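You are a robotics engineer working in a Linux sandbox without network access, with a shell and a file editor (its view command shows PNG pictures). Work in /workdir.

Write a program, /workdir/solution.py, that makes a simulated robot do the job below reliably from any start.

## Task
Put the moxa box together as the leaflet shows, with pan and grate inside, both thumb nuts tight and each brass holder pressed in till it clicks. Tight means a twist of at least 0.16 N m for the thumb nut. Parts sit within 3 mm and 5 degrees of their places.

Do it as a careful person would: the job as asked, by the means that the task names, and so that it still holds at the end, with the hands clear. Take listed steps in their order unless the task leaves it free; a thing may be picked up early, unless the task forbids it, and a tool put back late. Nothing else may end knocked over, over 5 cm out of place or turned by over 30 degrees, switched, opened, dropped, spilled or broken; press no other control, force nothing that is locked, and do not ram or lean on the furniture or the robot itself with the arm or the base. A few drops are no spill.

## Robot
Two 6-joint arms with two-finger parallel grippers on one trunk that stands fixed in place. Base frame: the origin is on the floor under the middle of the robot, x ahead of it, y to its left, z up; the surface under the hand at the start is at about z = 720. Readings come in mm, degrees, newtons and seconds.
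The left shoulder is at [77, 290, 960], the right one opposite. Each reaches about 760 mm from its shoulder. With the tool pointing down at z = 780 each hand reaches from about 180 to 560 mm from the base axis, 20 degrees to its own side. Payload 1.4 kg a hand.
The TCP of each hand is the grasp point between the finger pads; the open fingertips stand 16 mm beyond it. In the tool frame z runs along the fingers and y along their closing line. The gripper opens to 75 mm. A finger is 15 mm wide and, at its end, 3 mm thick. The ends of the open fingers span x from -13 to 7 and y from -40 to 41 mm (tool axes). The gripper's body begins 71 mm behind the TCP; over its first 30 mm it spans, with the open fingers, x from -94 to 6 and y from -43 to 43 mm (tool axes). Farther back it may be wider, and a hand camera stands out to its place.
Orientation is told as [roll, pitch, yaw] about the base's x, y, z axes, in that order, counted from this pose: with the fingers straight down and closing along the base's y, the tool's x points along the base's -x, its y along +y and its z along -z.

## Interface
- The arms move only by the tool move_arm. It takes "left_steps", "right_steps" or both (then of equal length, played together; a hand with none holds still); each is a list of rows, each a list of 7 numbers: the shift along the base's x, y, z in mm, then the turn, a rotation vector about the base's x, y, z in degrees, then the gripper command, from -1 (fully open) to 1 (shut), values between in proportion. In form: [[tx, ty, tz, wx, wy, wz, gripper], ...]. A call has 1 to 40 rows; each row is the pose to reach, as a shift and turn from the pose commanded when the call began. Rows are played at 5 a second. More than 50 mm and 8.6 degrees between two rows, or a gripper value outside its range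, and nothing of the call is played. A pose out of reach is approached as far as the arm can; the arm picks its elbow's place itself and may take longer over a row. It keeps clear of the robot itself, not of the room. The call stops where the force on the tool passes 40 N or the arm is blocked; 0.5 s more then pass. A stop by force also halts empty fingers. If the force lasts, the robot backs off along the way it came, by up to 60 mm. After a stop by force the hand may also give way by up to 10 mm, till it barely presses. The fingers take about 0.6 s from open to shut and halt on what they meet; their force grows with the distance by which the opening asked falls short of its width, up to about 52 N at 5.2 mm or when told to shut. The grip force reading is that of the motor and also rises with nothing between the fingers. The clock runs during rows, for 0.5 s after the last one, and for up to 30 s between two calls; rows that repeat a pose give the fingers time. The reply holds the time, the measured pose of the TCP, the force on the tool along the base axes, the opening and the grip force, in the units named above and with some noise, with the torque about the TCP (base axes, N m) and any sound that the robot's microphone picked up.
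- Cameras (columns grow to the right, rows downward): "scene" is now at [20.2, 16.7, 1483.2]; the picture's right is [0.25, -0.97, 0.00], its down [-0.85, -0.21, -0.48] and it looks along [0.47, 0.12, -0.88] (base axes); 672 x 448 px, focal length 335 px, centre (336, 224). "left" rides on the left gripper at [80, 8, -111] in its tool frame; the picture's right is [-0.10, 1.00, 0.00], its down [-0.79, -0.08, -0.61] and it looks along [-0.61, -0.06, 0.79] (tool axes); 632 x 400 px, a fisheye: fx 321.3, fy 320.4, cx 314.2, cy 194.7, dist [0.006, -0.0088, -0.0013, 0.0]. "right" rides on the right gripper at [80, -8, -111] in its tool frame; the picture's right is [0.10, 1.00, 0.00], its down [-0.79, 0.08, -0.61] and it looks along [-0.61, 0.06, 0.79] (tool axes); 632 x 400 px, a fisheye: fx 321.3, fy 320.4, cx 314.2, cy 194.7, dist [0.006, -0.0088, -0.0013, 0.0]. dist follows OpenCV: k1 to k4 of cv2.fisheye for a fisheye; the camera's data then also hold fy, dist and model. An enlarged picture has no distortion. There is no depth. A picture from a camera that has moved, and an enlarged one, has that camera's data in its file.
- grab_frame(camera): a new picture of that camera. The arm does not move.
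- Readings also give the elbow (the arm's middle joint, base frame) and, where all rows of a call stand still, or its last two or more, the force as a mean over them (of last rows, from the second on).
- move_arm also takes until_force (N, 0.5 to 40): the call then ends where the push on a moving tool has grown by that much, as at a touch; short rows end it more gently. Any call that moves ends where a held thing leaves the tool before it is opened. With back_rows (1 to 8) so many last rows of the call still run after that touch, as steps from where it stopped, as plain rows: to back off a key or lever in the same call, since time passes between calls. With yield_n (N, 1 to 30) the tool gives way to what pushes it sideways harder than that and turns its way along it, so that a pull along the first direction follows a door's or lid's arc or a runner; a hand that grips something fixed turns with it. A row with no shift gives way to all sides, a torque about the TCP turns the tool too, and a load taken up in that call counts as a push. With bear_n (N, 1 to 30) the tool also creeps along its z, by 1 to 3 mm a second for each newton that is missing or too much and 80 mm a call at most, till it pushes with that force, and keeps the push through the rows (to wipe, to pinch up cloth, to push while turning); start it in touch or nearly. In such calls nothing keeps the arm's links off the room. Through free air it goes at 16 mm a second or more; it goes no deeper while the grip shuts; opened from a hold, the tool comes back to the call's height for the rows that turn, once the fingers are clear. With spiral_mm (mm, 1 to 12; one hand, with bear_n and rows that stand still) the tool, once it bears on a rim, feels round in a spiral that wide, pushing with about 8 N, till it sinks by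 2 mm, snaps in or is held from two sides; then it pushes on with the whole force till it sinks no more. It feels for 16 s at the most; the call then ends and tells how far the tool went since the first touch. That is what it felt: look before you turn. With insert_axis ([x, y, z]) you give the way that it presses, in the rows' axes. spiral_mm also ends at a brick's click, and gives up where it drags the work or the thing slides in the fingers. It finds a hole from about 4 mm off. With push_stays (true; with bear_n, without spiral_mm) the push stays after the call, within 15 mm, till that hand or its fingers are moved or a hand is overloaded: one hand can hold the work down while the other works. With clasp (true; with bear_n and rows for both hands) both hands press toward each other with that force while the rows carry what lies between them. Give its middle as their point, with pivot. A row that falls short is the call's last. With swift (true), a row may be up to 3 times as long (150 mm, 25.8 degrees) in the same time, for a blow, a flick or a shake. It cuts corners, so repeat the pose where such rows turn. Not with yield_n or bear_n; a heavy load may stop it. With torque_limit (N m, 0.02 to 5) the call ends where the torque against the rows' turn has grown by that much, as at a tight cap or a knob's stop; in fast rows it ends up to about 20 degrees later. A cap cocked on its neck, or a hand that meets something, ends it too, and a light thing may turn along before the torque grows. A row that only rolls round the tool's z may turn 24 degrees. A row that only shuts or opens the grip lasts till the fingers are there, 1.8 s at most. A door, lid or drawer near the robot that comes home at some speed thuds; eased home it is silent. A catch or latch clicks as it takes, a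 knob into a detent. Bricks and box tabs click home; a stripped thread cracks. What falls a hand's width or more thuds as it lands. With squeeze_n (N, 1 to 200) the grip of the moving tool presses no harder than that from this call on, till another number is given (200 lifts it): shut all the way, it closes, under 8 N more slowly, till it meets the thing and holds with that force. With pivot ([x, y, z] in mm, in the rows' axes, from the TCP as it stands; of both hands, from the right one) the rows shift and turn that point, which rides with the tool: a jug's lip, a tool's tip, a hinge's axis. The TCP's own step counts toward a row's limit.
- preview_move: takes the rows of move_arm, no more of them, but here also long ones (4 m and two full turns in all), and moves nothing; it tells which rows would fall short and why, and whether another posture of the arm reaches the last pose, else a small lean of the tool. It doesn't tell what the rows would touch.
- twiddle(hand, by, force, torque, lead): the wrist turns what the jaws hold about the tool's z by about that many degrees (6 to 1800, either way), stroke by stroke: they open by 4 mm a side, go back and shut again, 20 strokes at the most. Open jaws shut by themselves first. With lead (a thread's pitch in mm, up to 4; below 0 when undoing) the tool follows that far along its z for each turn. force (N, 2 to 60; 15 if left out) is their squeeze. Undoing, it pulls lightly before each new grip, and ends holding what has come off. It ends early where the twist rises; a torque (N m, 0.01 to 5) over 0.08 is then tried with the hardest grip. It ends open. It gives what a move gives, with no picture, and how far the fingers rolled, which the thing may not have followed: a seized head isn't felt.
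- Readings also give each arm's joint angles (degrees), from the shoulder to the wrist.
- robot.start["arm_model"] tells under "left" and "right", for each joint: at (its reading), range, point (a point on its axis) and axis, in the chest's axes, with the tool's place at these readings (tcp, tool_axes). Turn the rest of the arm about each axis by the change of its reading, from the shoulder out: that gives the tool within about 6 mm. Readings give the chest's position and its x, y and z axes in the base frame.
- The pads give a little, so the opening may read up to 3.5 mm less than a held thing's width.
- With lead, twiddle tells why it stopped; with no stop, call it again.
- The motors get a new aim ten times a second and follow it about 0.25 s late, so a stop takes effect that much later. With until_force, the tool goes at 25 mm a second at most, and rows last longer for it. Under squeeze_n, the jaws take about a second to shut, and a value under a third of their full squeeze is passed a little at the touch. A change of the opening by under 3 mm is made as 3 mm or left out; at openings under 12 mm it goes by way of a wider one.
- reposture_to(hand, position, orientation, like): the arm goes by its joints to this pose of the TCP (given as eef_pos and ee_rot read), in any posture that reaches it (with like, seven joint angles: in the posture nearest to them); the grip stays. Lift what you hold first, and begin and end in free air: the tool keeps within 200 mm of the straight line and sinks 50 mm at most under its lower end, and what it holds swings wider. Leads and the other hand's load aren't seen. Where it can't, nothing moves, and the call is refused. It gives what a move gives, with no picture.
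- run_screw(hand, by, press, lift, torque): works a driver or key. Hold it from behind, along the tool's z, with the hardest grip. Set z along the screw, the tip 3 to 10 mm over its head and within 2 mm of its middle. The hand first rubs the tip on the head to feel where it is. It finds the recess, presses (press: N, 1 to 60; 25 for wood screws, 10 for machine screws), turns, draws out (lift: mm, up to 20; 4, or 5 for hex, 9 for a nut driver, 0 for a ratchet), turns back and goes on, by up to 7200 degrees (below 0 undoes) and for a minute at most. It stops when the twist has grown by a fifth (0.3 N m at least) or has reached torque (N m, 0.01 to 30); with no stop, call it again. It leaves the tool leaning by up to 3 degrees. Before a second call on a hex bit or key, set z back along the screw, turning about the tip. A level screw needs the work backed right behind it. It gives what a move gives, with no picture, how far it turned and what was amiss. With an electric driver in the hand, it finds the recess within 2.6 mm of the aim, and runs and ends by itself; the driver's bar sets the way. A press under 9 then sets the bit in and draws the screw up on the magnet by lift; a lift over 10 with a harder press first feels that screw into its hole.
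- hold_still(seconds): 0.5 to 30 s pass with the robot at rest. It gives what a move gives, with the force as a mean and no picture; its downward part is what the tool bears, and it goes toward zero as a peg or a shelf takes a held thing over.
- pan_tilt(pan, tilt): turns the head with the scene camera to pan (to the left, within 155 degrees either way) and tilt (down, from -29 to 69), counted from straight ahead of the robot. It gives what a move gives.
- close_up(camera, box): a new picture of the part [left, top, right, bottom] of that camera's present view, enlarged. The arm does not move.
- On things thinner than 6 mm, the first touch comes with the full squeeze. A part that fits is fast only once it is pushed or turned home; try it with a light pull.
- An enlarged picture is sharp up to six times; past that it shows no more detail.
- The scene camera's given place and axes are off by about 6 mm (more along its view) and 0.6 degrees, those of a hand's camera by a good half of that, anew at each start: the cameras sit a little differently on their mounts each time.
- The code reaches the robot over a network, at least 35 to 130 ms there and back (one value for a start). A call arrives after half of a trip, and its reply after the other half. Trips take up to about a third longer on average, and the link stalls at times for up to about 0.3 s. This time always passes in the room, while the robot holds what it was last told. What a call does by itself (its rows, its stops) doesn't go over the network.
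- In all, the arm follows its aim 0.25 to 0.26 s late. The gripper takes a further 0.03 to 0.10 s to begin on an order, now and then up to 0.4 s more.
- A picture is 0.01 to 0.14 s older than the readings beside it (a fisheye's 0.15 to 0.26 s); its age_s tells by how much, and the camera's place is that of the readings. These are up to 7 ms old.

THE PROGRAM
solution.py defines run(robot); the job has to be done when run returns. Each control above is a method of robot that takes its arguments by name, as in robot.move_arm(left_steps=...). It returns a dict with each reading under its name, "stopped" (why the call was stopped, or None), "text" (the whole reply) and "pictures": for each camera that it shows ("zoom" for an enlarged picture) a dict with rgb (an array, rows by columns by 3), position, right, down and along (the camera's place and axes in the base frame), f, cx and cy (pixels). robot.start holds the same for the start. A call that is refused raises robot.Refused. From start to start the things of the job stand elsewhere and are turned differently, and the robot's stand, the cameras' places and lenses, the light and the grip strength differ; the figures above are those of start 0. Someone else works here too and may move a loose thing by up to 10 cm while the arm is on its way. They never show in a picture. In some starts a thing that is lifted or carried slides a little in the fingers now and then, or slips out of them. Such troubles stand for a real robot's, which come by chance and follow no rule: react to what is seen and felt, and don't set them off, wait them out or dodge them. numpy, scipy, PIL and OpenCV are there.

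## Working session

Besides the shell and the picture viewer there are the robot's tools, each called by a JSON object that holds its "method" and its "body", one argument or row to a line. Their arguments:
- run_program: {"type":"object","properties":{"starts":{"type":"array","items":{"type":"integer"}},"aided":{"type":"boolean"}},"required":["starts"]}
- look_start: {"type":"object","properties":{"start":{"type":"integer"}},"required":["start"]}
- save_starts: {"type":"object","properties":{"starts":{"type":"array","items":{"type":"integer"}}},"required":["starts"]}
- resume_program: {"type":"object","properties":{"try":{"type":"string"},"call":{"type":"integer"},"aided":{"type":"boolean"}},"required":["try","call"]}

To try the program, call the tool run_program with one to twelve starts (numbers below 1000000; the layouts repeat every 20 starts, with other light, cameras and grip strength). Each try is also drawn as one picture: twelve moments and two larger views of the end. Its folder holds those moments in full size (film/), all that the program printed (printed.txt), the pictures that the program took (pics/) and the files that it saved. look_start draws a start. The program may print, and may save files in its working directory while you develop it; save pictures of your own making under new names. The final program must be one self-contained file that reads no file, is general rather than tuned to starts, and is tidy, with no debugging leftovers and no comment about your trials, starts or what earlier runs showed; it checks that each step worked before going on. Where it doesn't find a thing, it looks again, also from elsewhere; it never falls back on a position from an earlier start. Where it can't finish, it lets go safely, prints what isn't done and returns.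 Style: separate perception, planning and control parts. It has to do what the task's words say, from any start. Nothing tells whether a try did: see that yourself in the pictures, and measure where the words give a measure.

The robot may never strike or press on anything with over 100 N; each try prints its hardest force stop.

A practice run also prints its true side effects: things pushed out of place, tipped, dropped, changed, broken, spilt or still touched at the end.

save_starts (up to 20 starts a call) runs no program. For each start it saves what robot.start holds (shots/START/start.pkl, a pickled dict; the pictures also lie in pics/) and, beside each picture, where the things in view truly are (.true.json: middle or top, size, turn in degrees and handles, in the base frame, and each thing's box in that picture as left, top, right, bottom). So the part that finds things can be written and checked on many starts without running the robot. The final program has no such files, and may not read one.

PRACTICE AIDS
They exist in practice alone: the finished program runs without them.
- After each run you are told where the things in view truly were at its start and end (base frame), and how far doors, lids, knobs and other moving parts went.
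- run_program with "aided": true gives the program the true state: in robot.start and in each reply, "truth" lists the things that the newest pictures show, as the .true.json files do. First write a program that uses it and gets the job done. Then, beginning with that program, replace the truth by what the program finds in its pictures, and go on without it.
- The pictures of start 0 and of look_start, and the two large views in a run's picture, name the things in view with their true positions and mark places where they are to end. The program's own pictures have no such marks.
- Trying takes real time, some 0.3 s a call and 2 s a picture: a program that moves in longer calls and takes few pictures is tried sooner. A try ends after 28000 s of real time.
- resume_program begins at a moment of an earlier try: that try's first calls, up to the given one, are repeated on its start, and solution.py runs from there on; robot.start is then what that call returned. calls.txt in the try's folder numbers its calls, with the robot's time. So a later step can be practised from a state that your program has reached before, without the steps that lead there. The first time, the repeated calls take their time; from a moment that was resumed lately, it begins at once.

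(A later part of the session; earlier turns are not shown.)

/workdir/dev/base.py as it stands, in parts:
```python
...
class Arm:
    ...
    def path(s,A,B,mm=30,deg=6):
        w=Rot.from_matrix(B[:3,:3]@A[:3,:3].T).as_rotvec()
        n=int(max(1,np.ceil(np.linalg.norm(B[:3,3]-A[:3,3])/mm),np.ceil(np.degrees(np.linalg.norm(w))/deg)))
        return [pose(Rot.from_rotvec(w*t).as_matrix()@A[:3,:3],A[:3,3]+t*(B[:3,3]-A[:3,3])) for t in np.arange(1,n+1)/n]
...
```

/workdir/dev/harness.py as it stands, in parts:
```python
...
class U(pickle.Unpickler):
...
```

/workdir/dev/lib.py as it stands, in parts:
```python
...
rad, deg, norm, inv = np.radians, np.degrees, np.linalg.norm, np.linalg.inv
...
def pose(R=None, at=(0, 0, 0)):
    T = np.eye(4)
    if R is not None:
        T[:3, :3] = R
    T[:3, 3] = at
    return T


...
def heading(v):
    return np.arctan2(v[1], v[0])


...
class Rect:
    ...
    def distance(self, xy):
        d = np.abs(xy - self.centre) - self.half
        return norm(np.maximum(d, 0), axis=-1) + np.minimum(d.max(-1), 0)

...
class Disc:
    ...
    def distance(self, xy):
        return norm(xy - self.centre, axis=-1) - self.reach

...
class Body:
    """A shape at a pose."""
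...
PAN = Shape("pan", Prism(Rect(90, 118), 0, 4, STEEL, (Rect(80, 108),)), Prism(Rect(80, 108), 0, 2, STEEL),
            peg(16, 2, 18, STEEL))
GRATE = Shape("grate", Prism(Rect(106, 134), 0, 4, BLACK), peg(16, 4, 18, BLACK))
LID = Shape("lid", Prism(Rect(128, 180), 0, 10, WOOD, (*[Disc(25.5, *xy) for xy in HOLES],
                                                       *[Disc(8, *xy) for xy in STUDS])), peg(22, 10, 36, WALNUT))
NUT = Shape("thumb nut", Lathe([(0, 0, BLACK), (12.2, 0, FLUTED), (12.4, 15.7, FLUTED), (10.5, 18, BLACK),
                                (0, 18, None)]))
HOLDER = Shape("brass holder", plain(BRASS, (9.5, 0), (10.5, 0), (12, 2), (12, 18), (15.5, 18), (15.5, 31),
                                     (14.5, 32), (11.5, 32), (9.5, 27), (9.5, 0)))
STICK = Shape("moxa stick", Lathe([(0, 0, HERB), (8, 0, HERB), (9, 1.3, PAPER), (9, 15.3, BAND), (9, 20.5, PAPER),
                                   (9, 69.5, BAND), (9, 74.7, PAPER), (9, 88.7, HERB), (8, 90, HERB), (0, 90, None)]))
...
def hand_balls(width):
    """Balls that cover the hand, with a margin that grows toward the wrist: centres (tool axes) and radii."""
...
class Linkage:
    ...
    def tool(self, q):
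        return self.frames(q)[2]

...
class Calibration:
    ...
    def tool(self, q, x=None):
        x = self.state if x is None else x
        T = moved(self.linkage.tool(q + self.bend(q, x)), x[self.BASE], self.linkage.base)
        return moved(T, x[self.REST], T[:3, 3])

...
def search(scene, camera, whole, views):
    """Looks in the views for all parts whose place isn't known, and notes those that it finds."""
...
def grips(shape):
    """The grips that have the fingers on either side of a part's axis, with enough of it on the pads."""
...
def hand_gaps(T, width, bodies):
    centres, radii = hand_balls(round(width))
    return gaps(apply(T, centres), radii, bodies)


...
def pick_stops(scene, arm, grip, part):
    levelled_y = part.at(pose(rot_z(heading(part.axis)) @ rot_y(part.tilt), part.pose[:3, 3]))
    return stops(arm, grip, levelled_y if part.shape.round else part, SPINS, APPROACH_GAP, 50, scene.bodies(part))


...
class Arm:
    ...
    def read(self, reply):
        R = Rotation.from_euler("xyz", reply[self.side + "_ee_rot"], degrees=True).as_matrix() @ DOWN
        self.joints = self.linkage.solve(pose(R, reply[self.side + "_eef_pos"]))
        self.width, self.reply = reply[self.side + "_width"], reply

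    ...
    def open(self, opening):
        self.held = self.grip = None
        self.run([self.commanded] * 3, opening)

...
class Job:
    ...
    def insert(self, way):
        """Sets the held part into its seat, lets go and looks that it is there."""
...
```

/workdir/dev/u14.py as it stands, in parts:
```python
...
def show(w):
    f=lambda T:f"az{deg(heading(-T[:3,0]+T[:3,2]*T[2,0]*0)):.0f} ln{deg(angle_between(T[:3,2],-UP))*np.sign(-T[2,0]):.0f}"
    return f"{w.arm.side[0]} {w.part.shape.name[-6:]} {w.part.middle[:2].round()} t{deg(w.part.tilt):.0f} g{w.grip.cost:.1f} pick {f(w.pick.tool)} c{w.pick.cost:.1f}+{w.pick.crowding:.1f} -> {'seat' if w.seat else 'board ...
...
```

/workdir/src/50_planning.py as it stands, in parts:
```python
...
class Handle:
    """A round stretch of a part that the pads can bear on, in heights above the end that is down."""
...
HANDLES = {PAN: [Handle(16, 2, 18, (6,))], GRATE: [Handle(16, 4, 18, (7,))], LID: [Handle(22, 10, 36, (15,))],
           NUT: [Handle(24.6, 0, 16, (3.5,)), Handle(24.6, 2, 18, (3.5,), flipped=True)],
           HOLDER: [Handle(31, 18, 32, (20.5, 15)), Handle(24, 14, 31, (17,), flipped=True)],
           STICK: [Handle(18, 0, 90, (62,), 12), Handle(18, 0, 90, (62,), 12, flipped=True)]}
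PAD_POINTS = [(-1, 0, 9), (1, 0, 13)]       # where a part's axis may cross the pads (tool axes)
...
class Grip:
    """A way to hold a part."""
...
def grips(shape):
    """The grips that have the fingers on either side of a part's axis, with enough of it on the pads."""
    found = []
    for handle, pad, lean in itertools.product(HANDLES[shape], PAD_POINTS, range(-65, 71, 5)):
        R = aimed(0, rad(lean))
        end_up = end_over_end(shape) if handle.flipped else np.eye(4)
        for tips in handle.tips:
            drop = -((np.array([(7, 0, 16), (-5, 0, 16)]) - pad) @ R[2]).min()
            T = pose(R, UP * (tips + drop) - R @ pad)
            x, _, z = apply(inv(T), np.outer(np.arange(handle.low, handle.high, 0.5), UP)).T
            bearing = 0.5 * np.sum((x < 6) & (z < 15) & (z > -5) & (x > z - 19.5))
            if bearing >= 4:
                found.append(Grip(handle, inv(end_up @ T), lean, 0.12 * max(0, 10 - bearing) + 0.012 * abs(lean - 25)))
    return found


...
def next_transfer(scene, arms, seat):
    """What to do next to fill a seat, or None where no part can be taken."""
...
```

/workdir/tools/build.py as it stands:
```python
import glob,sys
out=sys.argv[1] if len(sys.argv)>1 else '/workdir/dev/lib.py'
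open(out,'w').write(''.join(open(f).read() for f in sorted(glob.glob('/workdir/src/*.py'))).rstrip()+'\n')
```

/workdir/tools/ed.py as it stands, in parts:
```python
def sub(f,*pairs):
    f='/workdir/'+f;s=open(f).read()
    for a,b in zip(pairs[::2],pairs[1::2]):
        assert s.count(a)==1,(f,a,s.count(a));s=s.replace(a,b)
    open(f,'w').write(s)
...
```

```bash
cd /workdir && cat src/40_survey.py
```

```text
# ======================================================================================
# Perception: finding the board and the loose parts
# ======================================================================================

TABLE_HEIGHT = 720.0
WORK_AREA = np.array([[-275.0, -600], [290, 560]])      # corners on the table, from the board's middle
CELL = 2.5


def balanced(rgb, seen):
    """Colours with the light's cast taken out; walls and table are nearly grey."""
    shown = rgb[seen]
    bright = shown[(shown.min(1) > np.percentile(shown.min(1), 60)) & (shown.max(1) < 252)]
    return rgb / np.median(bright / bright[:, 1:2], axis=0) if len(bright) > 100 else rgb


def find_board(view):
    """The rough pose of the green work board, or None."""
    r, g, b = np.moveaxis(balanced(cv2.blur(view.rgb, (3, 3)), view.hidden == 0), -1, 0)
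    green = (g - (r + b) / 2 > 0.06 * g) & (g > r) & (g > 45) & (view.hidden == 0)
    green = cv2.morphologyEx(green.astype(np.uint8), cv2.MORPH_OPEN, np.ones((3, 3)))
    count, labels, stats, _ = cv2.connectedComponentsWithStats(green)
    large = [k for k in range(1, count) if stats[k, cv2.CC_STAT_AREA] > 400]
    if not large:
        return None
    points = view.on_level(np.argwhere(np.isin(labels, large))[:, ::-1], TABLE_HEIGHT + 14)
    middle, size, angle = cv2.minAreaRect(points[:, :2].astype(np.float32))
    if abs(min(size) - 320) > 40 or abs(max(size) - 860) > 70:
        return None
    return pose(rot_z(wrap(rad(angle if size[0] < size[1] else angle + 90), np.pi)), (*middle, TABLE_HEIGHT))


class Chart:
    """What pictures from one eye show of the work area, laid out flat."""

    def __init__(self, views, scene):
        xs, ys = (np.arange(a, b, CELL) for a, b in WORK_AREA.T)
        self.points = apply(scene.pose, np.stack(np.broadcast_arrays(xs[None], ys[:, None], 16.0), -1))
        self.eye, self.yaw = views[0].eye, heading(scene.pose[:, 0])
        rgb, self.seen = np.zeros(self.points.shape, np.float32), np.zeros(self.points.shape[:2], bool)
        for view in views:
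            pixels = view.project(self.points)
            shown = view.shows(pixels, 1)
            rgb[shown] = view.sample(cv2.blur(view.rgb, (2, 2)), pixels + 0.5)[shown]
            self.seen |= shown
        self.rgb = balanced(rgb, self.seen).astype(np.float32) if self.seen.any() else rgb

    def cue(self, shape):
        """From 0 to 1, how much each cell has the colour that marks a shape."""
        r, g, b = np.moveaxis(self.rgb + 6, -1, 0)
        bright, warm = self.rgb.max(2) + 6, (r - b) / r
        around = cv2.morphologyEx(bright, cv2.MORPH_CLOSE, np.ones((21, 21)))
        cue = {PAN: lambda: np.minimum((0.3 - warm) * 8, (0.09 - (2 * g - r - b) / (2 * g)) * 25),
               GRATE: lambda: (0.6 - bright / np.median(bright[self.seen])) * 5,
               LID: lambda: (warm - 0.2) * 8,
               NUT: lambda: np.minimum((0.7 - bright / around) * 4, (0.45 - warm) * 6),
               HOLDER: lambda: (warm - 0.5) * 4,
               STICK: lambda: ((g - r) / g - 0.2) * 6}[shape]()
        return np.clip(cue, 0, 1) * self.seen

    def peaks(self, score, least, apart):
        """The cells, best first, that beat all others within so many mm."""
        size = int(2 * apart / CELL) | 1
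        cells = np.argwhere((score > least) & (score >= cv2.dilate(score, np.ones((size, size)))))
        return sorted(map(tuple, cells), key=lambda cell: -score[cell])

    def spots(self, shape):
        """Where small parts of a shape may be, best first; each with no known heading."""
        blur = {STICK: 3, NUT: 8, HOLDER: 11}[shape] / CELL
        score = cv2.GaussianBlur(self.cue(shape).astype(np.float32), (0, 0), blur)
        return [(self.points[cell], None) for cell in self.peaks(score, 0.3 if shape is NUT else 0.15, 12)]

    def rectangles(self, shape):
        """Where a plate may be, and its heading, best first."""
        tones = self.rgb @ TONES
        dx, dy = (cv2.Sobel(tones, cv2.CV_32F, *order) / 4 for order in ((1, 0), (0, 1)))
        xx, xy, yy = ((a * b).sum(2) for a, b in ((dx, dx), (dx, dy), (dy, dy)))
        inner = cv2.erode(self.seen.astype(np.uint8), np.ones((3, 3)))
        half, cue = shape.solids[0].outline.half / CELL, self.cue(shape).astype(np.float32)
        grid = np.stack(np.meshgrid(*[np.arange(-50, 51)] * 2), -1)
        yaws, scores = rad(np.arange(0, 180, 6)), []
        for yaw in yaws:
            local, score = grid @ rot_z(yaw)[:2, :2], 1.0
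            for k, (c, s) in enumerate(rot_z(yaw)[:2, :2].T):
                square = np.sqrt(np.maximum(c * c * xx + 2 * c * s * xy + s * s * yy, 0))
                steps = np.clip((square - 0.7 * np.sqrt(xx + yy)) / 4, 0, 1).astype(np.float32) * inner
                steps = cv2.dilate(steps, np.ones((3, 3)))
                for sign in (-1, 1):
                    side = (abs(local[..., k] - sign * half[k]) < 0.8) & (abs(local[..., 1 - k]) < half[1 - k])
                    score = score * (0.1 + cv2.filter2D(steps, -1, side / side.sum()))
            inside = np.all(abs(local) < half, axis=-1)
            scores.append(np.abs(score) ** 0.25 * (0.3 + 0.7 * cv2.filter2D(cue, -1, inside / inside.sum())))
        best, turn = np.max(scores, 0), np.argmax(scores, 0)
        return [(self.points[cell], self.yaw + yaws[turn[cell]]) for cell in self.peaks(best, 0.3, 25)]


def postures(shape, yaw):
    """The ways in which a part may have come to rest."""
    if shape in PLATES:
        return [rot_z(yaw)]
    tilts = {NUT: {0: 1, 45: 8, 90: 12}, HOLDER: {0: 1, 180: 1, 81: 14}, STICK: {90: 24}}[shape]
    return [rot_z(2 * np.pi * k / n) @ rot_y(rad(tilt)) for tilt, n in tilts.items() for k in range(n)]


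def rested(scene, body, *but):
    """The body let down on what is under it; a plate may tip over an edge."""
    if body.shape not in PLATES:
        under = scene.heights(body.middle + raised(Disc(8).rim(9)[0], 0), *but).max()
        return body.at(shifted(body.pose, UP * (under - body.skin[:, 2].min())))
    half = body.shape.solids[0].outline.half - 3
    local = raised(np.array(list(itertools.product(*np.linspace(-half, half, 13).T))), 0)
    under = scene.heights(apply(body.pose, local), *but)
    plane = linprog([0, 0, 1], -np.c_[local[:, :2], np.ones(len(local))], -under, bounds=(None, None)).x
    R = body.pose[:3, :3] @ rot_between(UP, unit(np.r_[-plane[:2], 1]))
    return body.at(pose(R, (*body.pose[:2, 3], plane[2])))


def levelled(body):
    """A plate laid flat, with its heading kept; other parts stay as they are."""
    return body.at(pose(rot_z(heading(body.pose[:, 0])), body.pose[:3, 3])) if body.shape in PLATES else body


def mark_of(shape):
    """The point in a shape that its colour marks."""
    return UP * {STICK: 18}.get(shape, shape.solids[0].high / 2 if shape in PLATES else shape.height / 2)


def guesses(scene, shape, eye, point, yaw, *but):
    """The resting poses of a part whose mark lies on the ray from the eye through a point."""
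    mark, ray, found = mark_of(shape), unit(point - eye), []
    first_hit = eye[2] + ray[2] * min(cast(scene.bodies(*but), eye, ray[None])[0][0], norm(point - eye) + 50)
    for R, level in itertools.product(postures(shape, yaw), {round(first_hit), TABLE_HEIGHT, TABLE_HEIGHT + 14}):
        level -= (shape.skin @ R[2] - mark @ R[2]).min()
        for _ in range(2):
            at = eye + ray * (level - eye[2]) / ray[2]
            body = rested(scene, Body(shape, pose(R, at - R @ mark)), *but)
            level = apply(body.pose, mark)[2]
        steady = not 0.5 < body.tilt < 1 or np.ptp(scene.heights(body.middle + raised(Disc(40).rim(9)[0], 0), *but)) > 5
        if abs(level - at[2]) < 3 and steady and not any(np.allclose(body.pose, b.pose, atol=0.2) for b in found):
            found.append(body)
    return [body for body in found if shape in PLATES or scene.has_room(body, *but)]


def resting_doubt(body, shift):
    """The covariance of the pose of a part that was seen to rest somewhere."""
    if body.shape in PLATES:
        return spreads([shift, shift, 0.3], [0.3 + (body.tilt > 0.03)] * 2 + [4])
    standing = abs(body.axis[2]) > 0.995
    return spreads([shift, shift, 0.3 if standing else 0.8], 0.5 if standing else [4, 4, 12])


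def identify(scene, views, bodies, *but):
    """The guess that fits the views best, with its match."""
    others = scene.bodies(*but)

    def tried(body, search, rounds):
        fit = fit_body(views, body, others, resting_doubt(body, 0.7 * search), search, rounds)
        return fit.match * min(1, fit.count / 36) + 0.06 * (body.tilt < 0.1), body.at(fit.pose)

    rough = sorted((tried(body, 9, 2) for body in bodies), key=lambda pair: -pair[0])
    return max((tried(rested(scene, levelled(body), *but), 3, 2) for _, body in rough[:4]), key=lambda pair: pair[0])


def in_stands(scene, camera, whole):
    """Notes the sticks that stand in their stands."""
    for stand in scene.stands:
        stick = Body(STICK, stand.pose)
        if scene.missing(STICK) and all(body.distance(stick.middle) > 3 for body in scene.loose):
            fit = fit_body([camera.zoom(whole, stick.skin, 6)], stick, scene.bodies(), spreads([1, 1, 0.5], 2), 4)
            if fit.match > 0.4 and fit.count > 15:
                scene.note(stick.at(fit.pose), fit.match)


def sightings(scene, camera, whole, chart, shape):
    """What may be a part of this shape, with its match, in the order of promise."""
    marks = chart.rectangles(shape) if shape in PLATES else chart.spots(shape)
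    for point, yaw in sorted(marks, key=lambda mark: on_wood(scene, chart.eye, mark[0])):
        bodies = [] if explained(scene, shape, chart.eye, point) else guesses(scene, shape, chart.eye, point, yaw)
        if bodies:
            view = camera.zoom(whole, np.vstack([body.skin for body in bodies]), 3 if whole.fisheye else 6)
            match, body = identify(scene, [view], bodies)
            yield match * (0.55 if on_wood(scene, chart.eye, point) else 1), body


def search(scene, camera, whole, views):
    """Looks in the views for all parts whose place isn't known, and notes those that it finds."""
    in_stands(scene, camera, whole)
    wanted = [shape for shape in (LID, GRATE, PAN, HOLDER, NUT, STICK) if scene.missing(shape)]
    chart = Chart(views, scene) if wanted else None
    for shape in wanted:
        doubtful = []
        for match, body in sightings(scene, camera, whole, chart, shape):
            if match < SURE or not scene.note(body, match):
                doubtful.append((match, body))
            if not scene.missing(shape) or len(doubtful) > 5:
                break
        for match, body in sorted(doubtful, key=lambda pair: -pair[0]):
            if match > 0.3:
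                scene.note(body, match)


def known_round(scene, eye, point, diameter):
    """The finishes and shapes of the known things that the eye should see round a point."""
    bodies = scene.bodies()
    _, looks, index = cast(bodies, eye, unit(point + raised(Disc(diameter).rim(9)[0], 0) - eye))
    return looks, [bodies[k].shape for k in index if k >= 0]


def explained(scene, shape, eye, point):
    """Whether a thing that is known already accounts for what shows at a point."""
    looks, shapes = known_round(scene, eye, point, 8)
    return (np.sum(looks[:, :3].max(1) < 120) if shape is NUT else shapes.count(shape)) > len(looks) / 2


def on_wood(scene, eye, point):
    """Whether wood is known to be at a point; its colour and its holes can pass for small parts."""
    looks, shapes = known_round(scene, eye, point, 30)
    return sum(shape in (BOX, LID) for shape in shapes) > len(looks) / 2


def still_there(scene, views, body, least):
    """Whether the views bear a body out, or don't show its place."""
    fit = fit_body(views, body, scene.bodies(body), spreads(1, 1.5), 3, 2)
    return fit.match > least or fit.count < 8


def survey(scene, head):
    """Brings the list of loose parts up to date with the head's camera."""
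    whole = head.frame()
    corners = apply(scene.pose, list(itertools.product(*WORK_AREA.T, [0])))
    views = head.tiles(whole, corners)
    scene.loose = {body: match for body, match in scene.loose.items()
                   if match > SURE and still_there(scene, views, body, 0.25 if match == CONFIRMED else 0.4)}
    search(scene, head, whole, views)
```

```bash
cd /workdir && cat > dev/u15.py <<'E'
import sys; sys.path.insert(0,'/workdir/dev')
import harness as H
from u14 import *
def load(ck): return H.U(open('/workdir/runs/'+ck,'rb')).load()[0]
if __name__=='__main__':
  for ck,shape in (('023_start1/ck_640_8.pkl',HOLDER),('023_start0/ck_382_4.pkl',NUT)):
    job=load(ck);sc=job.scene
    print(sc.pose[:3,3])
    for p in sc.loose:
        if p.shape is shape:
            print(p.middle,p.axis,deg(p.tilt),deg(heading(p.axis)))
            for arm in job.arms:
                for g in grips(shape):
                    for k,s in pick_stops(sc,arm,g,p).items():
                        print(arm.side,g.lean,g.handle.flipped,round(g.cost,1),k,round(s.cost,1),round(s.crowding,1),round(hand_gaps(s.tool,s.width,s.obstacles).min(),1),s.tool[:3,2]) if hand_gaps(s.tool,s.width,s.obstacles).min()>-0.5 else 0
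E
python3 dev/u15.py 2>&1 | head -120
```

```text
[477.72 149.84 720.  ]
[286.38  36.44 732.87] [-0.98 -0.1   0.15] 81.57386903000183 -174.04071561245703
left 70 True 0.5 12 0.2 inf 0.7 [-0.47 -0.05 -0.88]
[491.22 145.4  720.  ]
[321.77 178.44 731.45] [-1.   -0.02  0.04] 87.63109635400608 -178.71960133112876
```

```bash
cd /workdir && awk '$1>=190 && $1<=215' runs/023_start1/calls.log | cut -c1-250; echo ...; awk '$1>=300 && $1<=316' runs/023_start1/calls.log | cut -c1-250; grep -o '"[a-z_]*":' shots/0/pics/000_scene.true.json | sort | uniq -c
```

```text
190 t287.8 left 13 {} [561.5, 63.2, 847.5] [-0.4, -43.8, 37.2] F [0.9, -1.1, -1.1] M [0.0, -0.03, 0.03] w 36.7 0.0 
191 t289.8 left 7 {} [562.3, 63.2, 827.2] [-0.8, -44.0, 37.5] F [0.6, -1.3, 0.0] M [0.03, -0.01, -0.03] w 36.7 0.0 
192 t292.6 left 6 {'squeeze_n': 17} [560.2, 63.8, 823.2] [-0.2, -43.5, 37.3] F [-0.6, 0.6, 0.3] M [-0.08, -0.06, -0.02] w 24.4 14.7 
193 t297.5 left 19 {'torque_limit': 0.13} [568.2, 79.1, 824.4] [0.3, -45.4, -90.4] F [-1.8, 1.2, 0.6] M [0.05, -0.05, 0.04] w 24.4 14.6 
194 t302.5 left 22 {} [561.8, 64.6, 824.6] [-0.6, -43.4, 37.2] F [-1.7, 1.6, 0.4] M [0.01, -0.01, 0.05] w 36.4 0.1 
195 t305.1 left 6 {'squeeze_n': 17} [561.4, 64.5, 822.4] [-0.5, -43.5, 37.3] F [0.2, 0.0, -0.4] M [0.08, -0.06, 0.07] w 23.8 14.8 
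196 t311.3 left 19 {'torque_limit': 0.13} [567.9, 77.1, 824.0] [0.0, -45.6, -87.2] F [0.7, 0.6, 2.1] M [0.01, -0.11, 0.01] w 23.8 14.6 stopped in row 19 (left hand): the torque grew by the amount asked; the commanded pose is now the measured one stop
197 t316.3 left 22 {} [562.1, 66.7, 822.8] [-0.5, -43.1, 37.5] F [-3.2, 3.3, -0.4] M [-0.01, 0.01, 0.0] w 36.7 0.0 
198 t317.7 left 3 {'squeeze_n': 200} [563.1, 65.2, 823.2] [-0.8, -43.2, 37.7] F [0.7, -1.0, 0.4] M [0.21, 0.16, 0.02] w 23.5 51.1 
199 t319.1 left 4 {} [563.1, 66.2, 823.3] [-0.7, -43.8, 34.7] F [1.6, -1.5, -0.2] M [0.22, 0.15, -0.01] w 23.5 50.4 
200 t320.5 left 4 {} [563.2, 66.5, 823.4] [-0.4, -43.9, 31.8] F [2.6, -1.7, 1.1] M [0.15, 0.22, 0.05] w 23.5 50.8 
201 t321.9 left 4 {} [563.7, 67.4, 823.3] [-0.4, -44.2, 28.2] F [1.4, -1.7, 0.6] M [0.29, 0.18, 0.07] w 23.5 51.3 
202 t323.3 left 4 {} [563.8, 67.7, 823.5] [-0.3, -44.4, 25.3] F [1.9, -0.7, -0.2] M [0.18, 0.12, 0.01] w 23.5 51.1 
203 t324.7 left 4 {} [563.9, 68.0, 823.6] [-0.3, -44.4, 22.5] F [0.0, -1.0, 0.9] M [0.11, -0.06, 0.02] w 23.5 50.9 
204 t326.5 left 6 {'squeeze_n': 17} [563.8, 68.0, 823.7] [-0.4, -44.3, 22.4] F [1.6, -1.2, -0.2] M [0.05, 0.08, 0.0] w 23.8 17.6 
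205 t331.4 left 16 {'torque_limit': 0.13} [568.0, 74.2, 825.3] [0.3, -46.1, -88.5] F [2.4, 0.9, 1.6] M [-0.03, -0.13, 0.01] w 23.8 17.3 stopped in row 16 (left hand): the torque grew by the amount asked; the commanded pose is now the measured one sto
206 t336.5 left 22 {} [562.1, 66.5, 823.1] [-0.6, -42.8, 37.9] F [-3.6, 2.3, -0.5] M [0.0, -0.03, 0.0] w 36.7 0.0 
207 t337.9 left 3 {'squeeze_n': 200} [562.8, 65.0, 823.9] [-0.7, -43.0, 37.9] F [0.0, 0.3, 0.1] M [0.0, -0.01, -0.02] w 23.8 50.9 
208 t339.3 left 4 {} [563.1, 65.5, 824.0] [-0.9, -43.3, 35.2] F [1.7, 0.4, 1.3] M [-0.16, 0.04, 0.0] w 23.8 50.6 
209 t340.7 left 4 {} [563.4, 66.8, 823.8] [-1.0, -43.5, 32.2] F [1.2, -0.6, 0.3] M [-0.15, 0.0, 0.04] w 23.8 51.5 
210 t342.1 left 4 {} [563.3, 66.7, 823.8] [-1.1, -43.6, 29.2] F [1.0, 0.1, 2.1] M [-0.04, 0.07, -0.02] w 23.8 51.3 
211 t343.6 left 4 {} [562.8, 65.6, 824.5] [-1.1, -43.8, 26.2] F [4.0, -2.3, -0.1] M [0.06, 0.29, 0.06] w 23.8 50.9 
212 t345.0 left 4 {} [563.2, 66.8, 824.1] [-1.1, -44.0, 23.2] F [2.0, -0.4, 0.0] M [-0.11, 0.11, 0.02] w 23.8 51.0 
213 t346.8 left 6 {'squeeze_n': 17} [563.3, 67.2, 823.9] [-1.2, -43.8, 23.2] F [1.1, 0.6, -0.2] M [0.04, 0.01, 0.07] w 24.1 17.2 
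214 t350.4 left 16 {'torque_limit': 0.13} [566.7, 73.7, 825.5] [0.0, -45.9, -65.2] F [-0.1, 0.8, 2.2] M [0.07, -0.1, -0.03] w 24.1 17.0 stopped in row 13 (left hand): the torque grew by the amount asked; the commanded pose is now the measured one sto
215 t354.8 left 19 {} [561.2, 65.3, 823.2] [-0.6, -43.2, 37.9] F [-1.0, 0.7, -0.3] M [-0.02, -0.01, -0.01] w 36.1 0.1 
...
300 t586.2 left 6 {'squeeze_n': 17} [562.6, 65.5, 821.0] [-0.9, -43.0, 38.1] F [0.8, -0.3, 0.1] M [0.09, 0.1, 0.05] w 24.1 13.2 
301 t591.5 left 19 {'torque_limit': 0.13} [566.7, 87.3, 822.5] [-1.5, -44.4, -87.9] F [-0.7, 2.0, 3.4] M [-0.04, -0.09, -0.05] w 20.7 13.1 
302 t596.6 left 22 {} [561.5, 66.2, 823.5] [-0.8, -42.8, 37.9] F [0.7, 0.4, -0.2] M [0.0, -0.01, -0.03] w 36.7 0.1 
303 t598.0 left 3 {'squeeze_n': 200} [562.7, 65.4, 822.6] [-1.3, -42.9, 38.3] F [1.6, -1.6, -0.4] M [0.09, 0.04, 0.03] w 23.8 50.9 
304 t599.3 left 4 {} [562.9, 66.4, 822.6] [-1.5, -43.4, 36.2] F [0.2, 0.3, 0.9] M [-0.12, -0.13, 0.06] w 23.8 50.9 
305 t600.8 left 4 {} [563.2, 67.0, 822.1] [-1.7, -43.9, 33.6] F [0.0, -0.3, 0.3] M [-0.15, -0.18, 0.07] w 23.8 50.7 
306 t602.1 left 4 {} [563.7, 67.5, 822.3] [-1.7, -44.1, 30.6] F [1.1, 0.0, 2.3] M [-0.05, -0.08, 0.16] w 23.8 50.5 
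307 t603.5 left 4 {} [564.1, 67.4, 822.7] [-1.6, -44.3, 27.9] F [1.6, -1.1, 1.0] M [-0.07, -0.08, 0.16] w 23.5 51.1 
308 t605.0 left 4 {} [565.0, 68.3, 822.5] [-1.9, -44.4, 24.9] F [0.0, 0.1, 0.0] M [-0.02, -0.1, 0.14] w 23.5 51.0 
309 t606.4 left 4 {} [565.2, 68.1, 822.7] [-2.2, -44.6, 22.2] F [1.7, -0.8, 0.3] M [-0.05, 0.01, 0.17] w 23.5 51.4 
310 t607.8 left 4 {} [565.0, 67.9, 822.8] [-2.2, -44.5, 19.3] F [1.1, -1.5, 0.5] M [-0.06, -0.06, 0.11] w 23.5 50.8 
311 t609.2 left 4 {} [565.3, 68.5, 822.9] [-2.1, -44.6, 16.3] F [0.2, -1.1, 0.5] M [-0.17, -0.05, 0.1] w 23.5 51.0 
312 t610.6 left 4 {} [565.5, 68.6, 822.7] [-2.3, -44.7, 13.0] F [2.1, -0.9, -0.2] M [-0.1, -0.07, 0.06] w 23.5 51.2 
313 t612.0 left 4 {} [565.7, 69.1, 822.9] [-2.3, -44.9, 10.2] F [0.7, -0.8, -0.6] M [0.07, -0.17, 0.15] w 23.2 50.8 
314 t613.4 left 4 {} [565.6, 69.4, 823.0] [-2.1, -45.1, 7.3] F [1.3, -1.3, -1.7] M [0.31, 0.08, 0.42] w 23.2 50.9 
315 t614.4 left 2 {} [565.9, 69.9, 822.9] [-2.1, -45.3, 7.4] F [0.1, -0.4, 0.0] M [0.22, 0.08, 0.05] w 23.2 50.8 
316 t615.8 left 3 {} [566.1, 69.8, 822.9] [-2.1, -45.3, 7.4] F [0.5, -0.4, -0.1] M [-0.02, -0.03, -0.01] w 33.3 0.0 
     15 "box":
     15 "centre":
     15 "foot_top_z":
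     15 "name":
     15 "size":
      1 "things":
     15 "tilt":
      1 "time_s":
     15 "yaw":
```

```bash
cd /workdir && for s in 0 1 4 16; do echo == $s; grep -E "seated thumb|firm|TURN" runs/023_start$s/printed.txt | cut -c1-150 | grep -v "firm False 15"; done; cat > dev/firm.py <<'E'
import sys,re
for f in sys.argv[1:]:
    L=open(f).read().split('\n')
    for i,l in enumerate(L):
        if l.startswith('# firm True'):
            j=i-1;out=[]
            while 'squeeze_n' not in L[j]:
                m=re.search(r'\] \[[^\]]*, ([-\d.]+)\] F .* M \[[^\]]*, ([-\d.]+)\] w ([\d.]+)',L[j]);out.append(f'{float(m[2]):.2f}({float(m[1]):.0f},{m[3]})');j-=1
            print(f,*out[::-1]);print('    prev',L[j-2][:230])
E
python3 dev/firm.py runs/023_*/calls.log; ls runs/023_start4 runs/017_start1
```

```text
== 0
[152 t203] seated thumb nut OK m0.82 n82 moved [-0.6 -0.1  0.7] [0.4 0.1 0. ] err[-0.6 -0.1  0.7] tilt 0.4/0 yaw -90.0/-157.0
[152 t203] TURN l mb nut [571.  67.] t0 g0.2 pick az38 ln45 c0.3+0.5 -> seat az-90 ln45 c1.0+0.5 bend30 127
[291 t556] firm True 18 0.32
[296 t562] seated thumb nut OK m0.87 n87 moved [ 0.6 -0.7 -0. ] [-0.1  0.3 -0. ] err[ 1.6 -0.7 -0. ] tilt 0.3/0 yaw -90.0/179.0
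== 1
[187 t279] seated thumb nut OK m0.81 n87 moved [-0.9 -0.2  0.6] [-0.3 -0.2  0. ] err[-0.9 -0.2  0.6] tilt 0.4/0 yaw -90.0/2.0
[187 t279] TURN l mb nut [558.  71.] t0 g0.2 pick az37 ln45 c0.3+0.5 -> seat az-90 ln45 c1.0+0.5 bend40 127
[314 t613] firm True 33 0.42
[319 t619] seated thumb nut OK m0.85 n92 moved [ 0.7 -1.  -0.1] [ 0.4  0.3 -0. ] err[ 1.7 -1.  -0.1] tilt 0.5/0 yaw -90.0/-10.0
[346 t657] seated thumb nut OK m0.81 n86 moved [ 0.7 -1.   1.5] [ 0.3  0.6 -0. ] err[ 0.6 -1.   1.5] tilt 0.7/0 yaw -90.0/-106.0
[346 t657] TURN l mb nut [558. 229.] t0 g0.1 pick az67 ln20 c1.3+0.6 -> seat az-83 ln20 c1.2+0.6 bend40 150
[419 t934] firm True 27 0.39
[424 t939] seated thumb nut OK m0.75 n86 moved [ 0.4 -1.7  1.5] [-0.3  0.6 -0. ] err[ 0.4 -1.7  1.5] tilt 0.6/0 yaw -90.0/-118.0
== 4
[186 t246] seated thumb nut OK m0.78 n84 moved [-0.8  0.5  0.4] [-0.1 -0.1 -0. ] err[-0.8  0.5  0.4] tilt 0.2/0 yaw -90.0/-133.0
[186 t246] TURN r mb nut [561. -37.] t0 g0.2 pick az83 ln40 c1.0+0.5 -> seat az-22 ln40 c0.3+0.5 bend45 105
[282 t573] firm True 39 0.31
[287 t578] seated thumb nut OK m0.72 n86 moved [-1.1 -0.6 -0.3] [-0.3 -0.8  0. ] err[-0.1 -0.6 -0.3] tilt 0.9/0 yaw -90.0/-149.0
[328 t656] seated thumb nut OK m0.82 n89 moved [-1.6 -0.5  1.5] [0.3 0.  0. ] err[-2.6 -0.5  1.5] tilt 0.3/0 yaw -90.0/117.0
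[328 t656] TURN l mb nut [561. 121.] t0 g0.2 pick az53 ln45 c1.8+0.5 -> seat az-82 ln45 c0.3+0.5 bend53 135
[338 t682] TURN l mb nut [561. 121.] t0 g0.2 pick az53 ln45 c1.8+0.5 -> seat az-82 ln45 c0.3+0.5 bend53 135
[406 t942] firm True 21 0.36
[411 t948] seated thumb nut OK m0.88 n93 moved [-2.6 -1.4 -0. ] [ 0.1  0.3 -0. ] err[-1.6 -2.4 -0.1] tilt 0.3/0 yaw -90.0/106.0
== 16
[147 t218] seated thumb nut OK m0.91 n88 moved [-0.5 -0.4  0.1] [-0.  -0.1 -0. ] err[-0.5 -0.4  0.1] tilt 0.1/0 yaw -90.0/61.0
[147 t218] TURN l mb nut [560. 116.] t0 g0.2 pick az53 ln35 c2.1+0.5 -> seat az-90 ln35 c1.7+0.5 bend35 142
[237 t511] firm True 24 0.33
[242 t516] seated thumb nut OK m0.83 n90 moved [ 0.7 -0.5  0.2] [ 0.1  0.4 -0. ] err[ 1.7 -0.5  0.2] tilt 0.4/0 yaw -90.0/46.0
[267 t553] seated thumb nut OK m0.85 n88 moved [ 1.4 -0.3  1.4] [ 0.2  0.7 -0. ] err[ 0.4 -0.3  1.4] tilt 0.7/0 yaw -90.0/116.0
[267 t553] TURN l mb nut [559. 274.] t0 g0.1 pick az75 ln20 c0.8+0.6 -> seat az-75 ln20 c0.5+0.6 bend43 150
[360 t839] firm True 9 0.37
[365 t844] seated thumb nut OK m0.79 n85 moved [ 0.5 -1.   0.5] [-0.4 -0.   0. ] err[ 0.5 -2.   0.5] tilt 0.4/0 yaw -90.0/104.0
runs/023_start0/calls.log 0.13(42,23.9) 0.18(38,23.9) 0.25(36,23.7) 0.23(34,23.8) 0.23(31,23.8) 0.31(28,23.8)
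    prev 283 t542.0 left 19 {'torque_limit': 0.13} [565.2, 77.9, 824.0] [-2.1, -44.8, -82.8] F [1.0, 1.2, 0.0] M [0.05, -0.19, -0.07] w 24.2 16.2 stopped in row 19 (left hand): the torque grew by the amount asked; the commanded pose is now
runs/023_start1/calls.log 0.06(36,23.8) 0.07(34,23.8) 0.16(31,23.8) 0.16(28,23.5) 0.14(25,23.5) 0.17(22,23.5) 0.11(19,23.5) 0.10(16,23.5) 0.06(13,23.5) 0.15(10,23.2) 0.42(7,23.2)
    prev 301 t591.5 left 19 {'torque_limit': 0.13} [566.7, 87.3, 822.5] [-1.5, -44.4, -87.9] F [-0.7, 2.0, 3.4] M [-0.04, -0.09, -0.05] w 20.7 13.1 
runs/023_start1/calls.log 0.20(66,23.8) 0.19(63,23.8) 0.17(60,23.5) 0.12(56,23.5) 0.11(53,23.2) 0.13(51,23.0) 0.28(48,23.0) 0.24(46,23.0) 0.39(43,23.0)
    prev 408 t914.8 left 22 {'torque_limit': 0.13} [567.3, 234.3, 823.1] [0.1, -20.9, -82.1] F [-3.4, 0.5, 0.2] M [-0.01, -0.09, 0.13] w 24.1 14.4 
runs/023_start16/calls.log 0.08(55,23.7) 0.11(52,23.7) 0.14(50,23.7) 0.18(47,23.7) 0.14(43,23.2) 0.09(41,23.0) 0.21(38,23.0) 0.33(36,23.0)
    prev 227 t493.5 left 21 {'torque_limit': 0.13} [566.8, 135.2, 828.9] [-2.6, -37.7, -85.5] F [2.1, 0.2, 1.0] M [0.01, -0.03, 0.14] w 24.4 13.3 
runs/023_start16/calls.log 0.19(77,23.7) 0.25(74,23.7) 0.36(72,23.7)
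    prev 355 t827.8 left 22 {'torque_limit': 0.13} [565.3, 285.5, 823.6] [-1.2, -23.3, -70.9] F [-4.8, -1.1, 1.6] M [0.06, -0.09, 0.26] w 24.4 14.9 
runs/023_start4/calls.log 0.29(80,23.8) 0.06(78,23.8) 0.09(75,23.8) 0.24(72,23.8) 0.20(69,23.8) 0.19(66,23.5) 0.21(63,23.5) 0.16(61,23.5) 0.20(57,23.5) 0.19(54,23.2) 0.18(51,23.0) 0.25(49,23.0) 0.31(46,23.0)
    prev 267 t548.4 right 16 {'torque_limit': 0.13} [566.2, -27.9, 823.2] [0.8, -39.4, -22.6] F [-3.3, -3.9, 0.5] M [0.15, -0.07, 0.18] w 24.1 15.3 
runs/023_start4/calls.log 0.08(47,23.5) 0.16(45,23.5) 0.09(42,23.5) 0.12(39,23.5) 0.06(36,23.2) 0.06(33,23.2) 0.35(30,23.2)
    prev 397 t925.7 left 20 {'torque_limit': 0.13} [566.4, 146.0, 822.1] [-1.7, -44.8, -81.5] F [-2.5, 1.6, 1.6] M [-0.01, -0.05, -0.01] w 23.0 12.2 
runs/017_start1:
calls.log
calls.txt
ck_214_clutched.pkl
film
film.png
pics
printed.txt
solution.py

runs/023_start4:
calls.log
calls.txt
ck_135_1.pkl
ck_161_2.pkl
ck_289_3.pkl
ck_412_4.pkl
ck_443_5.pkl
ck_46_b.pkl
ck_500_6.pkl
ck_531_7.pkl
ck_601_8.pkl
ck_630_9.pkl
ck_660_10.pkl
ck_688_11.pkl
ck_716_12.pkl
ck_75_0.pkl
film
film.png
fits
ov
pics
printed.txt
solution.py
```

```bash
cd /workdir && cat runs/017_start1/printed.txt | cut -c1-170 | tail -70; ls runs/018_start1; cat runs/018_start1/printed.txt | cut -c1-170 | tail -50
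```

```text
[138 t194] down [1.2 0.9 5.6] az 49.6 [ 3.3 -0.2  2.6] [ 0.18  0.38 -0.  ] 23.2 50.9 [(819.0, -26.0, 0)]
[142 t198] released [-0.9  1.3  2.6] az 51.7 [-4.5  0.9 -0.7] [-0.   -0.07 -0.01] 34.2 0.0 [(819.0, -26.0, 0)]
[145 t205] turned [ 0.1 -0.5 -0.3] az -77.9 [-0.1  0.   1.2] [0.04 0.09 0.  ] 23.8 14.6 [(819.0, -154.0, 0)]
[149 t216] turned [ 0.  -0.2  1.1] az -78.2 [0.1 0.4 3.4] [-0.01  0.03  0.03] 24.1 10.5 [(818.0, 77.0, 0)]
[153 t227] turned [-0.2  0.8  1.1] az -77.1 [0.9 0.2 2.6] [0.05 0.05 0.02] 24.1 10.8 [(818.0, -52.0, 0)]
[157 t238] turned [-0.3  1.1 -0.6] az -77.8 [-1.3 -0.3 -0.1] [0.05 0.01 0.04] 24.1 9.6 [(818.0, 176.0, 0)]
[161 t250] turned [-0.3  0.9  1.7] az -77.0 [-1.5 -0.3  0.8] [-0.03 -0.1   0.05] 24.4 12.7 [(817.0, 47.0, 0)]
[165 t261] turned [ 0.4 -0.5  2.2] az -77.8 [-0.4 -0.5  1.3] [-0.04 -0.05  0.04] 24.6 11.0 [(817.0, -83.0, 0)]
[169 t272] turned [0.3 1.2 2.3] az -77.0 [ 0.2 -0.5  2.3] [ 0.04 -0.03 -0.02] 24.4 13.2 [(816.0, 148.0, 0)]
[173 t284] turned [-0.   1.1 -0.3] az -77.5 [-0.9 -0.6  1.1] [0.01 0.03 0.02] 24.4 9.7 [(816.0, 21.0, 0)]
[177 t295] turned [ 0.1  1.3 -1.7] az -78.5 [-1.   0.5 -0.1] [ 0.04 -0.    0.03] 24.1 14.3 [(816.0, -109.0, 0)]
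[181 t306] turned [0.2 1.4 0. ] az -78.0 [ 0.5 -0.8  1.8] [0.04 0.08 0.03] 23.8 10.1 [(815.0, 121.0, 0)]
[185 t318] turned [0.1 0.7 1.4] az -78.0 [-1.   0.   0.6] [ 0.04 -0.04 -0.02] 23.8 9.5 [(815.0, -6.0, 0)]
[189 t329] turned [0.7 0.9 1.8] az -77.6 [0.5 1.2 3.7] [-0.03  0.07 -0.01] 24.4 11.8 [(815.0, -136.0, 0)]
[193 t340] turned [0.6 0.9 1.9] az -77.5 [-1.5  0.8  1.1] [0.02 0.01 0.02] 24.4 11.4 [(814.0, 95.0, 0)]
[197 t352] turned [0.4 0.9 1. ] az -78.1 [-0.5  0.1  2.4] [0.05 0.   0.01] 24.4 13.2 [(814.0, -33.0, 0)]
[201 t363] turned [0.7 1.7 2.8] az -76.9 [ 4.1 -0.3  2.9] [0.05 0.13 0.06] 24.4 9.7 [(814.0, -160.0, 0)]
[205 t375] turned [ 0.3 -0.   3.2] az -78.0 [-1.3 -0.2  2.1] [ 0.05 -0.01 -0.03] 24.1 9.9 [(813.0, 71.0, 0)]
[209 t386] turned [ 0.5 -0.6  1.2] az -77.7 [-0.6  0.2  0.7] [-0.06  0.04  0.08] 24.4 11.6 [(813.0, -24.0, 0)]
[213 t398] turned [-1.4  7.   0.8] az -77.3 [-0.2  0.9  2.3] [ 0.   -0.02  0.04] 23.5 13.4 [(813.0, -30.0, 0)]
[214 t402] CHECKPOINT clutched
[216 t404] shut [-0.3 -0.4  3.8] az 51.1 [-0.4  0.9  0.5] [-0.14 -0.24 -0.04] 23.5 50.9 [(813.0, -30.0, 0)]
[218 t406] cmd 1.0 [-0.2 -0.4  3.8] az 50.2 [ 0.6 -1.3  1.5] [0.18 0.25 0.01] 23.5 51.4 [(813.0, -30.0, 0)]
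[220 t407] cmd 2.0 [-0.2 -0.4  3.9] az 49.8 [ 0.3 -0.3  1.6] [-0.01 -0.07  0.03] 23.5 50.9 [(813.0, -30.0, 0)]
[222 t409] cmd 3.0 [-0.4 -0.2  3.8] az 48.5 [0.9 0.  1. ] [-0.01 -0.08  0.05] 23.5 51.2 [(813.0, -30.0, 0)]
[224 t410] cmd 4.0 [-0.5 -0.5  3.8] az 47.4 [-0.5 -0.6  0.3] [-0.07 -0.13  0.07] 23.2 51.0 [(813.0, -30.0, 0)]
[226 t412] cmd 5.0 [-0.5 -0.7  3.8] az 46.4 [ 0.  -1.1  1.4] [ 0.01 -0.13  0.07] 23.2 50.5 [(813.0, -30.0, 0)]
[228 t413] cmd 6.0 [-0.6 -0.7  3.7] az 46.0 [-1.   0.6  0.1] [-0.08 -0.19  0.11] 23.2 51.0 [(813.0, -30.0, 0)]
[230 t415] cmd 7.0 [-0.5 -0.6  3.8] az 45.4 [ 0.1 -0.1  0.5] [ 0.06 -0.03  0.18] 23.2 51.0 [(813.0, -30.0, 0)]
[232 t416] cmd 8.0 [-0.2  0.   3.7] az 44.0 [-1.4 -0.6 -0.7] [ 0.03 -0.02  0.22] 23.2 51.1 [(813.0, -31.0, 0)]
[234 t418] cmd 9.0 [-0.1 -0.1  3.7] az 43.3 [-0.8 -0.3  1.1] [ 0.01 -0.07  0.21] 23.2 51.1 [(813.0, -31.0, 0)]
[236 t420] cmd 10.0 [-0.   0.   3.8] az 42.1 [0.8 0.4 0.5] [0.02 0.04 0.21] 23.2 51.5 [(813.0, -32.0, 0)]
[238 t421] cmd 11.0 [-0.2 -0.6  3.7] az 41.6 [-1.4  1.1  0. ] [-0.13 -0.16  0.22] 23.2 50.5 [(813.0, -32.0, 0)]
[240 t423] cmd 12.0 [-0.  -0.   3.7] az 39.6 [ 0.3 -0.5 -0.6] [-0.   -0.05  0.25] 23.2 50.7 [(813.0, -33.0, 0)]
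[242 t424] cmd 13.0 [-0.3 -0.6  3.7] az 39.2 [-1.9  0.1 -0.3] [ 0.02 -0.06  0.27] 23.2 50.6 [(813.0, -34.0, 0)]
[244 t426] cmd 16.0 [-0.2 -0.7  3.7] az 37.3 [-0.9  0.7  0.3] [0.05 0.04 0.36] 23.2 50.5 [(813.0, -36.0, 0)]
[246 t427] cmd 24.0 [-0.3 -0.5  3.8] az 28.7 [-1.1 -0.9 -0.2] [ 0.13 -0.05  0.41] 23.2 51.2 [(813.0, -41.0, 0)]
[248 t429] cmd 32.0 [ 0.4 -0.7  3.8] az 20.3 [0.3 0.  1.2] [0.13 0.04 0.43] 23.5 51.1 [(813.0, -45.0, 0)]
[250 t430] cmd 40.0 [ 2.  -0.5  3.7] az 12.6 [ 0.1 -0.2  1.1] [-0.06 -0.04  0.33] 23.5 51.2 [(813.0, -46.0, 0)]
[252 t432] cmd 48.0 [ 2.5 -0.7  3.7] az 4.0 [-1.1  0.  -0.3] [-0.12  0.01  0.33] 23.8 51.7 [(813.0, -46.0, 0)]
[254 t433] cmd 56.0 [ 2.7 -0.7  3.7] az -4.2 [ 0.8 -0.6  0.3] [0.04 0.04 0.3 ] 23.8 51.1 [(813.0, -46.0, 0)]
[256 t435] cmd 64.0 [ 2.5 -0.8  3.6] az -12.3 [-0.2  0.  -0.3] [-0.01 -0.04  0.29] 23.5 50.5 [(813.0, -46.0, 0)]
[258 t436] cmd 72.0 [ 2.2 -0.9  3.8] az -20.5 [ 0.5 -0.7  0.1] [0.   0.01 0.24] 23.5 50.6 [(813.0, -46.0, 0)]
[260 t438] cmd 80.0 [ 3.  -1.1  4.2] az -28.2 [ 2.4 -1.9  0.1] [-0.01  0.06  0.19] 23.0 51.3 [(813.0, -46.0, 0)]
[262 t440] cmd 88.0 [ 3.  -1.8  3.9] az -33.6 [ 0.4 -0.6  1.1] [-0.01  0.06  0.48] 23.2 51.0 [(813.0, -47.0, 0)]
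[264 t441] cmd 96.0 [ 2.2 -1.9  3.8] az -42.6 [-0.3 -0.6  0.5] [-0.02  0.04  0.43] 23.8 51.7 [(813.0, -49.0, 0)]
                                                                                                                                                                          
calls.log
calls.txt
film
film.png
ov
pics
printed.txt
solution.py
[125 t170] pose True rest [-0.1 -0.7  0. ] [0.06 0.19 0.12]
[126 t170] find brass holder FAIL m0.35 n154 moved [-0. -0.  0.] [ 0.  0. -0.] err[ 0.5 -0.8  0.4] tilt 0.1/0 yaw -89.9/-11.0
[126 t170] the brass holder isn't where it was
[137 t183] pose True rest [-0.2 -0.2 -0. ] [0.02 0.22 0.16]
[138 t183] find brass holder FAIL m0.30 n153 moved [-0. -0.  0.] [-0. -0. -0.] err[ 0.6 -0.8  0.4] tilt 0.1/0 yaw -89.9/-11.0
[138 t183] the brass holder isn't where it was
[149 t197] pose True rest [-0.3 -0.1 -0.1] [0.02 0.17 0.15]
[150 t197] find brass holder FAIL m0.32 n153 moved [ 0.1  0.8 -0.6] [-1.  0.  0.] err[ 0.8  0.3 -0.3] tilt 1.1/0 yaw -89.9/-11.0
[150 t197] the brass holder isn't where it was
[161 t210] pose True rest [-0.1 -0.4 -0.1] [0.04 0.17 0.12]
[162 t210] find brass holder FAIL m0.31 n154 moved [-0. -0.  0.] [-0.  0. -0.] err[ 0.5 -0.2  0.4] tilt 0.2/0 yaw -89.9/-11.0
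[162 t210] the brass holder isn't where it was
Traceback (most recent call last):
  File "solution.py", line 18, in run
    home=enter(sc,arm,seat,way.drop.tool);rep('entered')
  File "/workdir/dev/lib.py", line 1795, in enter
    home = aim(scene, arm, seat, near)
  File "/workdir/dev/lib.py", line 1783, in aim
    if arm.grip.handle.flipped:
       ^^^^^^^^^^^^^^^
AttributeError: 'NoneType' object has no attribute 'handle'
```

```bash
cd /workdir && cat tools/ed.py && python3 - <<'E'
import sys; sys.path.insert(0,'tools')
from ed import *
sub('src/50_planning.py','''           NUT: [Handle(24.6, 0, 16, (3.5,)), Handle(24.6, 2, 18, (3.5,), flipped=True)],''','''           NUT: [Handle(24.6, 0, 16, (3.5, 8)), Handle(24.6, 2, 18, (3.5, 8), flipped=True)],''')
sub('src/50_planning.py','''    found = []
    for handle, pad, lean in itertools.product(HANDLES[shape], PAD_POINTS, range(-65, 71, 5)):''','''    found, widest = [], 115 if shape is HOLDER else 90 if shape.round else 70
    for handle, pad, lean in itertools.product(HANDLES[shape], PAD_POINTS, range(-widest, widest + 1, 5)):''')
sub('src/50_planning.py','''            if bearing >= 4:
                found.append(Grip(handle, inv(end_up @ T), lean, 0.12 * max(0, 10 - bearing) + 0.012 * abs(lean - 25)))''','''            hold = inv(end_up @ T)
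            if bearing >= 4 and Body(shape, hold).distance(hand_balls(handle.width + 1)[0]).min() > 0:
                found.append(Grip(handle, hold, lean, 0.12 * max(0, 10 - bearing) + 0.012 * abs(lean - 25)))''')
E
python3 tools/build.py && python3 - <<'E'
import sys; sys.path.insert(0,'/workdir/dev')
from u15 import *
for s in (PAN,GRATE,LID,NUT,HOLDER,STICK):
    print(s.name,len(grips(s)))
    for h in HANDLES[s]: print('  ',h.width,h.flipped,sorted({g.lean for g in grips(s) if g.handle is h}))
for ck in ('023_start1/ck_640_8.pkl','023_start0/ck_382_4.pkl'):
    job=load(ck);sc=job.scene;seat=[s for s in sc.seats if not s.done][0];t=time.time();w=next_transfer(sc,job.arms,seat);print(time.time()-t,w and show(w),w and w.grip.lean)
E
```

```text
def sub(f,*pairs):
    f='/workdir/'+f;s=open(f).read()
    for a,b in zip(pairs[::2],pairs[1::2]):
        assert s.count(a)==1,(f,a,s.count(a));s=s.replace(a,b)
    open(f,'w').write(s)
def cut(f,start,end,new):
    f='/workdir/'+f;s=open(f).read();assert s.count(start)==1,(start,s.count(start));a=s.index(start);b=s.index(end,a+1) if end else len(s)
    open(f,'w').write(s[:a]+new+s[b:])
pan 51
   16 False [-55, -50, -45, -40, -35, -30, -25, -20, -15, -10, -5, 0, 5, 10, 15, 20, 25, 30, 35, 40, 45, 50, 55, 60, 65, 70]
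grate 50
   16 False [-50, -45, -40, -35, -30, -25, -20, -15, -10, -5, 0, 5, 10, 15, 20, 25, 30, 35, 40, 45, 50, 55, 60, 65, 70]
lid 50
   22 False [-50, -45, -40, -35, -30, -25, -20, -15, -10, -5, 0, 5, 10, 15, 20, 25, 30, 35, 40, 45, 50, 55, 60, 65, 70]
thumb nut 296
   24.6 False [-90, -85, -80, -75, -70, -65, -60, -55, -50, -45, -40, -35, -30, -25, -20, -15, -10, -5, 0, 5, 10, 15, 20, 25, 30, 35, 40, 45, 50, 55, 60, 65, 70, 75, 80, 85, 90]
   24.6 True [-90, -85, -80, -75, -70, -65, -60, -55, -50, -45, -40, -35, -30, -25, -20, -15, -10, -5, 0, 5, 10, 15, 20, 25, 30, 35, 40, 45, 50, 55, 60, 65, 70, 75, 80, 85, 90]
brass holder 258
   31 False [-115, -110, -105, -100, -95, -90, -85, -80, -75, -70, -65, -60, -55, -50, -45, -40, -35, -30, -25, -20, -15, -10, -5, 0, 5, 10, 15, 20, 25, 30, 35, 40, 45, 50, 55, 60, 65, 70, 75, 80, 85, 90, 95, 100, 105, 110, 115]
   24 True [-70, -65, -60, -55, -50, -45, -40, -35, -30, -25, -20, -15, -10, -5, 0, 5, 10, 15, 20, 25, 30, 35, 40, 45, 50, 55, 60, 65, 70, 75, 80, 85, 90, 95, 100]
moxa stick 148
   18 False [-90, -85, -80, -75, -70, -65, -60, -55, -50, -45, -40, -35, -30, -25, -20, -15, -10, -5, 0, 5, 10, 15, 20, 25, 30, 35, 40, 45, 50, 55, 60, 65, 70, 75, 80, 85, 90]
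   18 True [-90, -85, -80, -75, -70, -65, -60, -55, -50, -45, -40, -35, -30, -25, -20, -15, -10, -5, 0, 5, 10, 15, 20, 25, 30, 35, 40, 45, 50, 55, 60, 65, 70, 75, 80, 85, 90]
12.325437545776367 l holder [286.  36.] t82 g1.3 pick az6 ln2 c0.1+0.2 -> board az-30 ln1 c3.6+0.4 bend65 -80
10.45556116104126 l mb nut [322. 178.] t88 g1.5 pick az1 ln13 c0.0+0.5 -> board az-30 ln6 c3.6+0.4 bend66 -75
```

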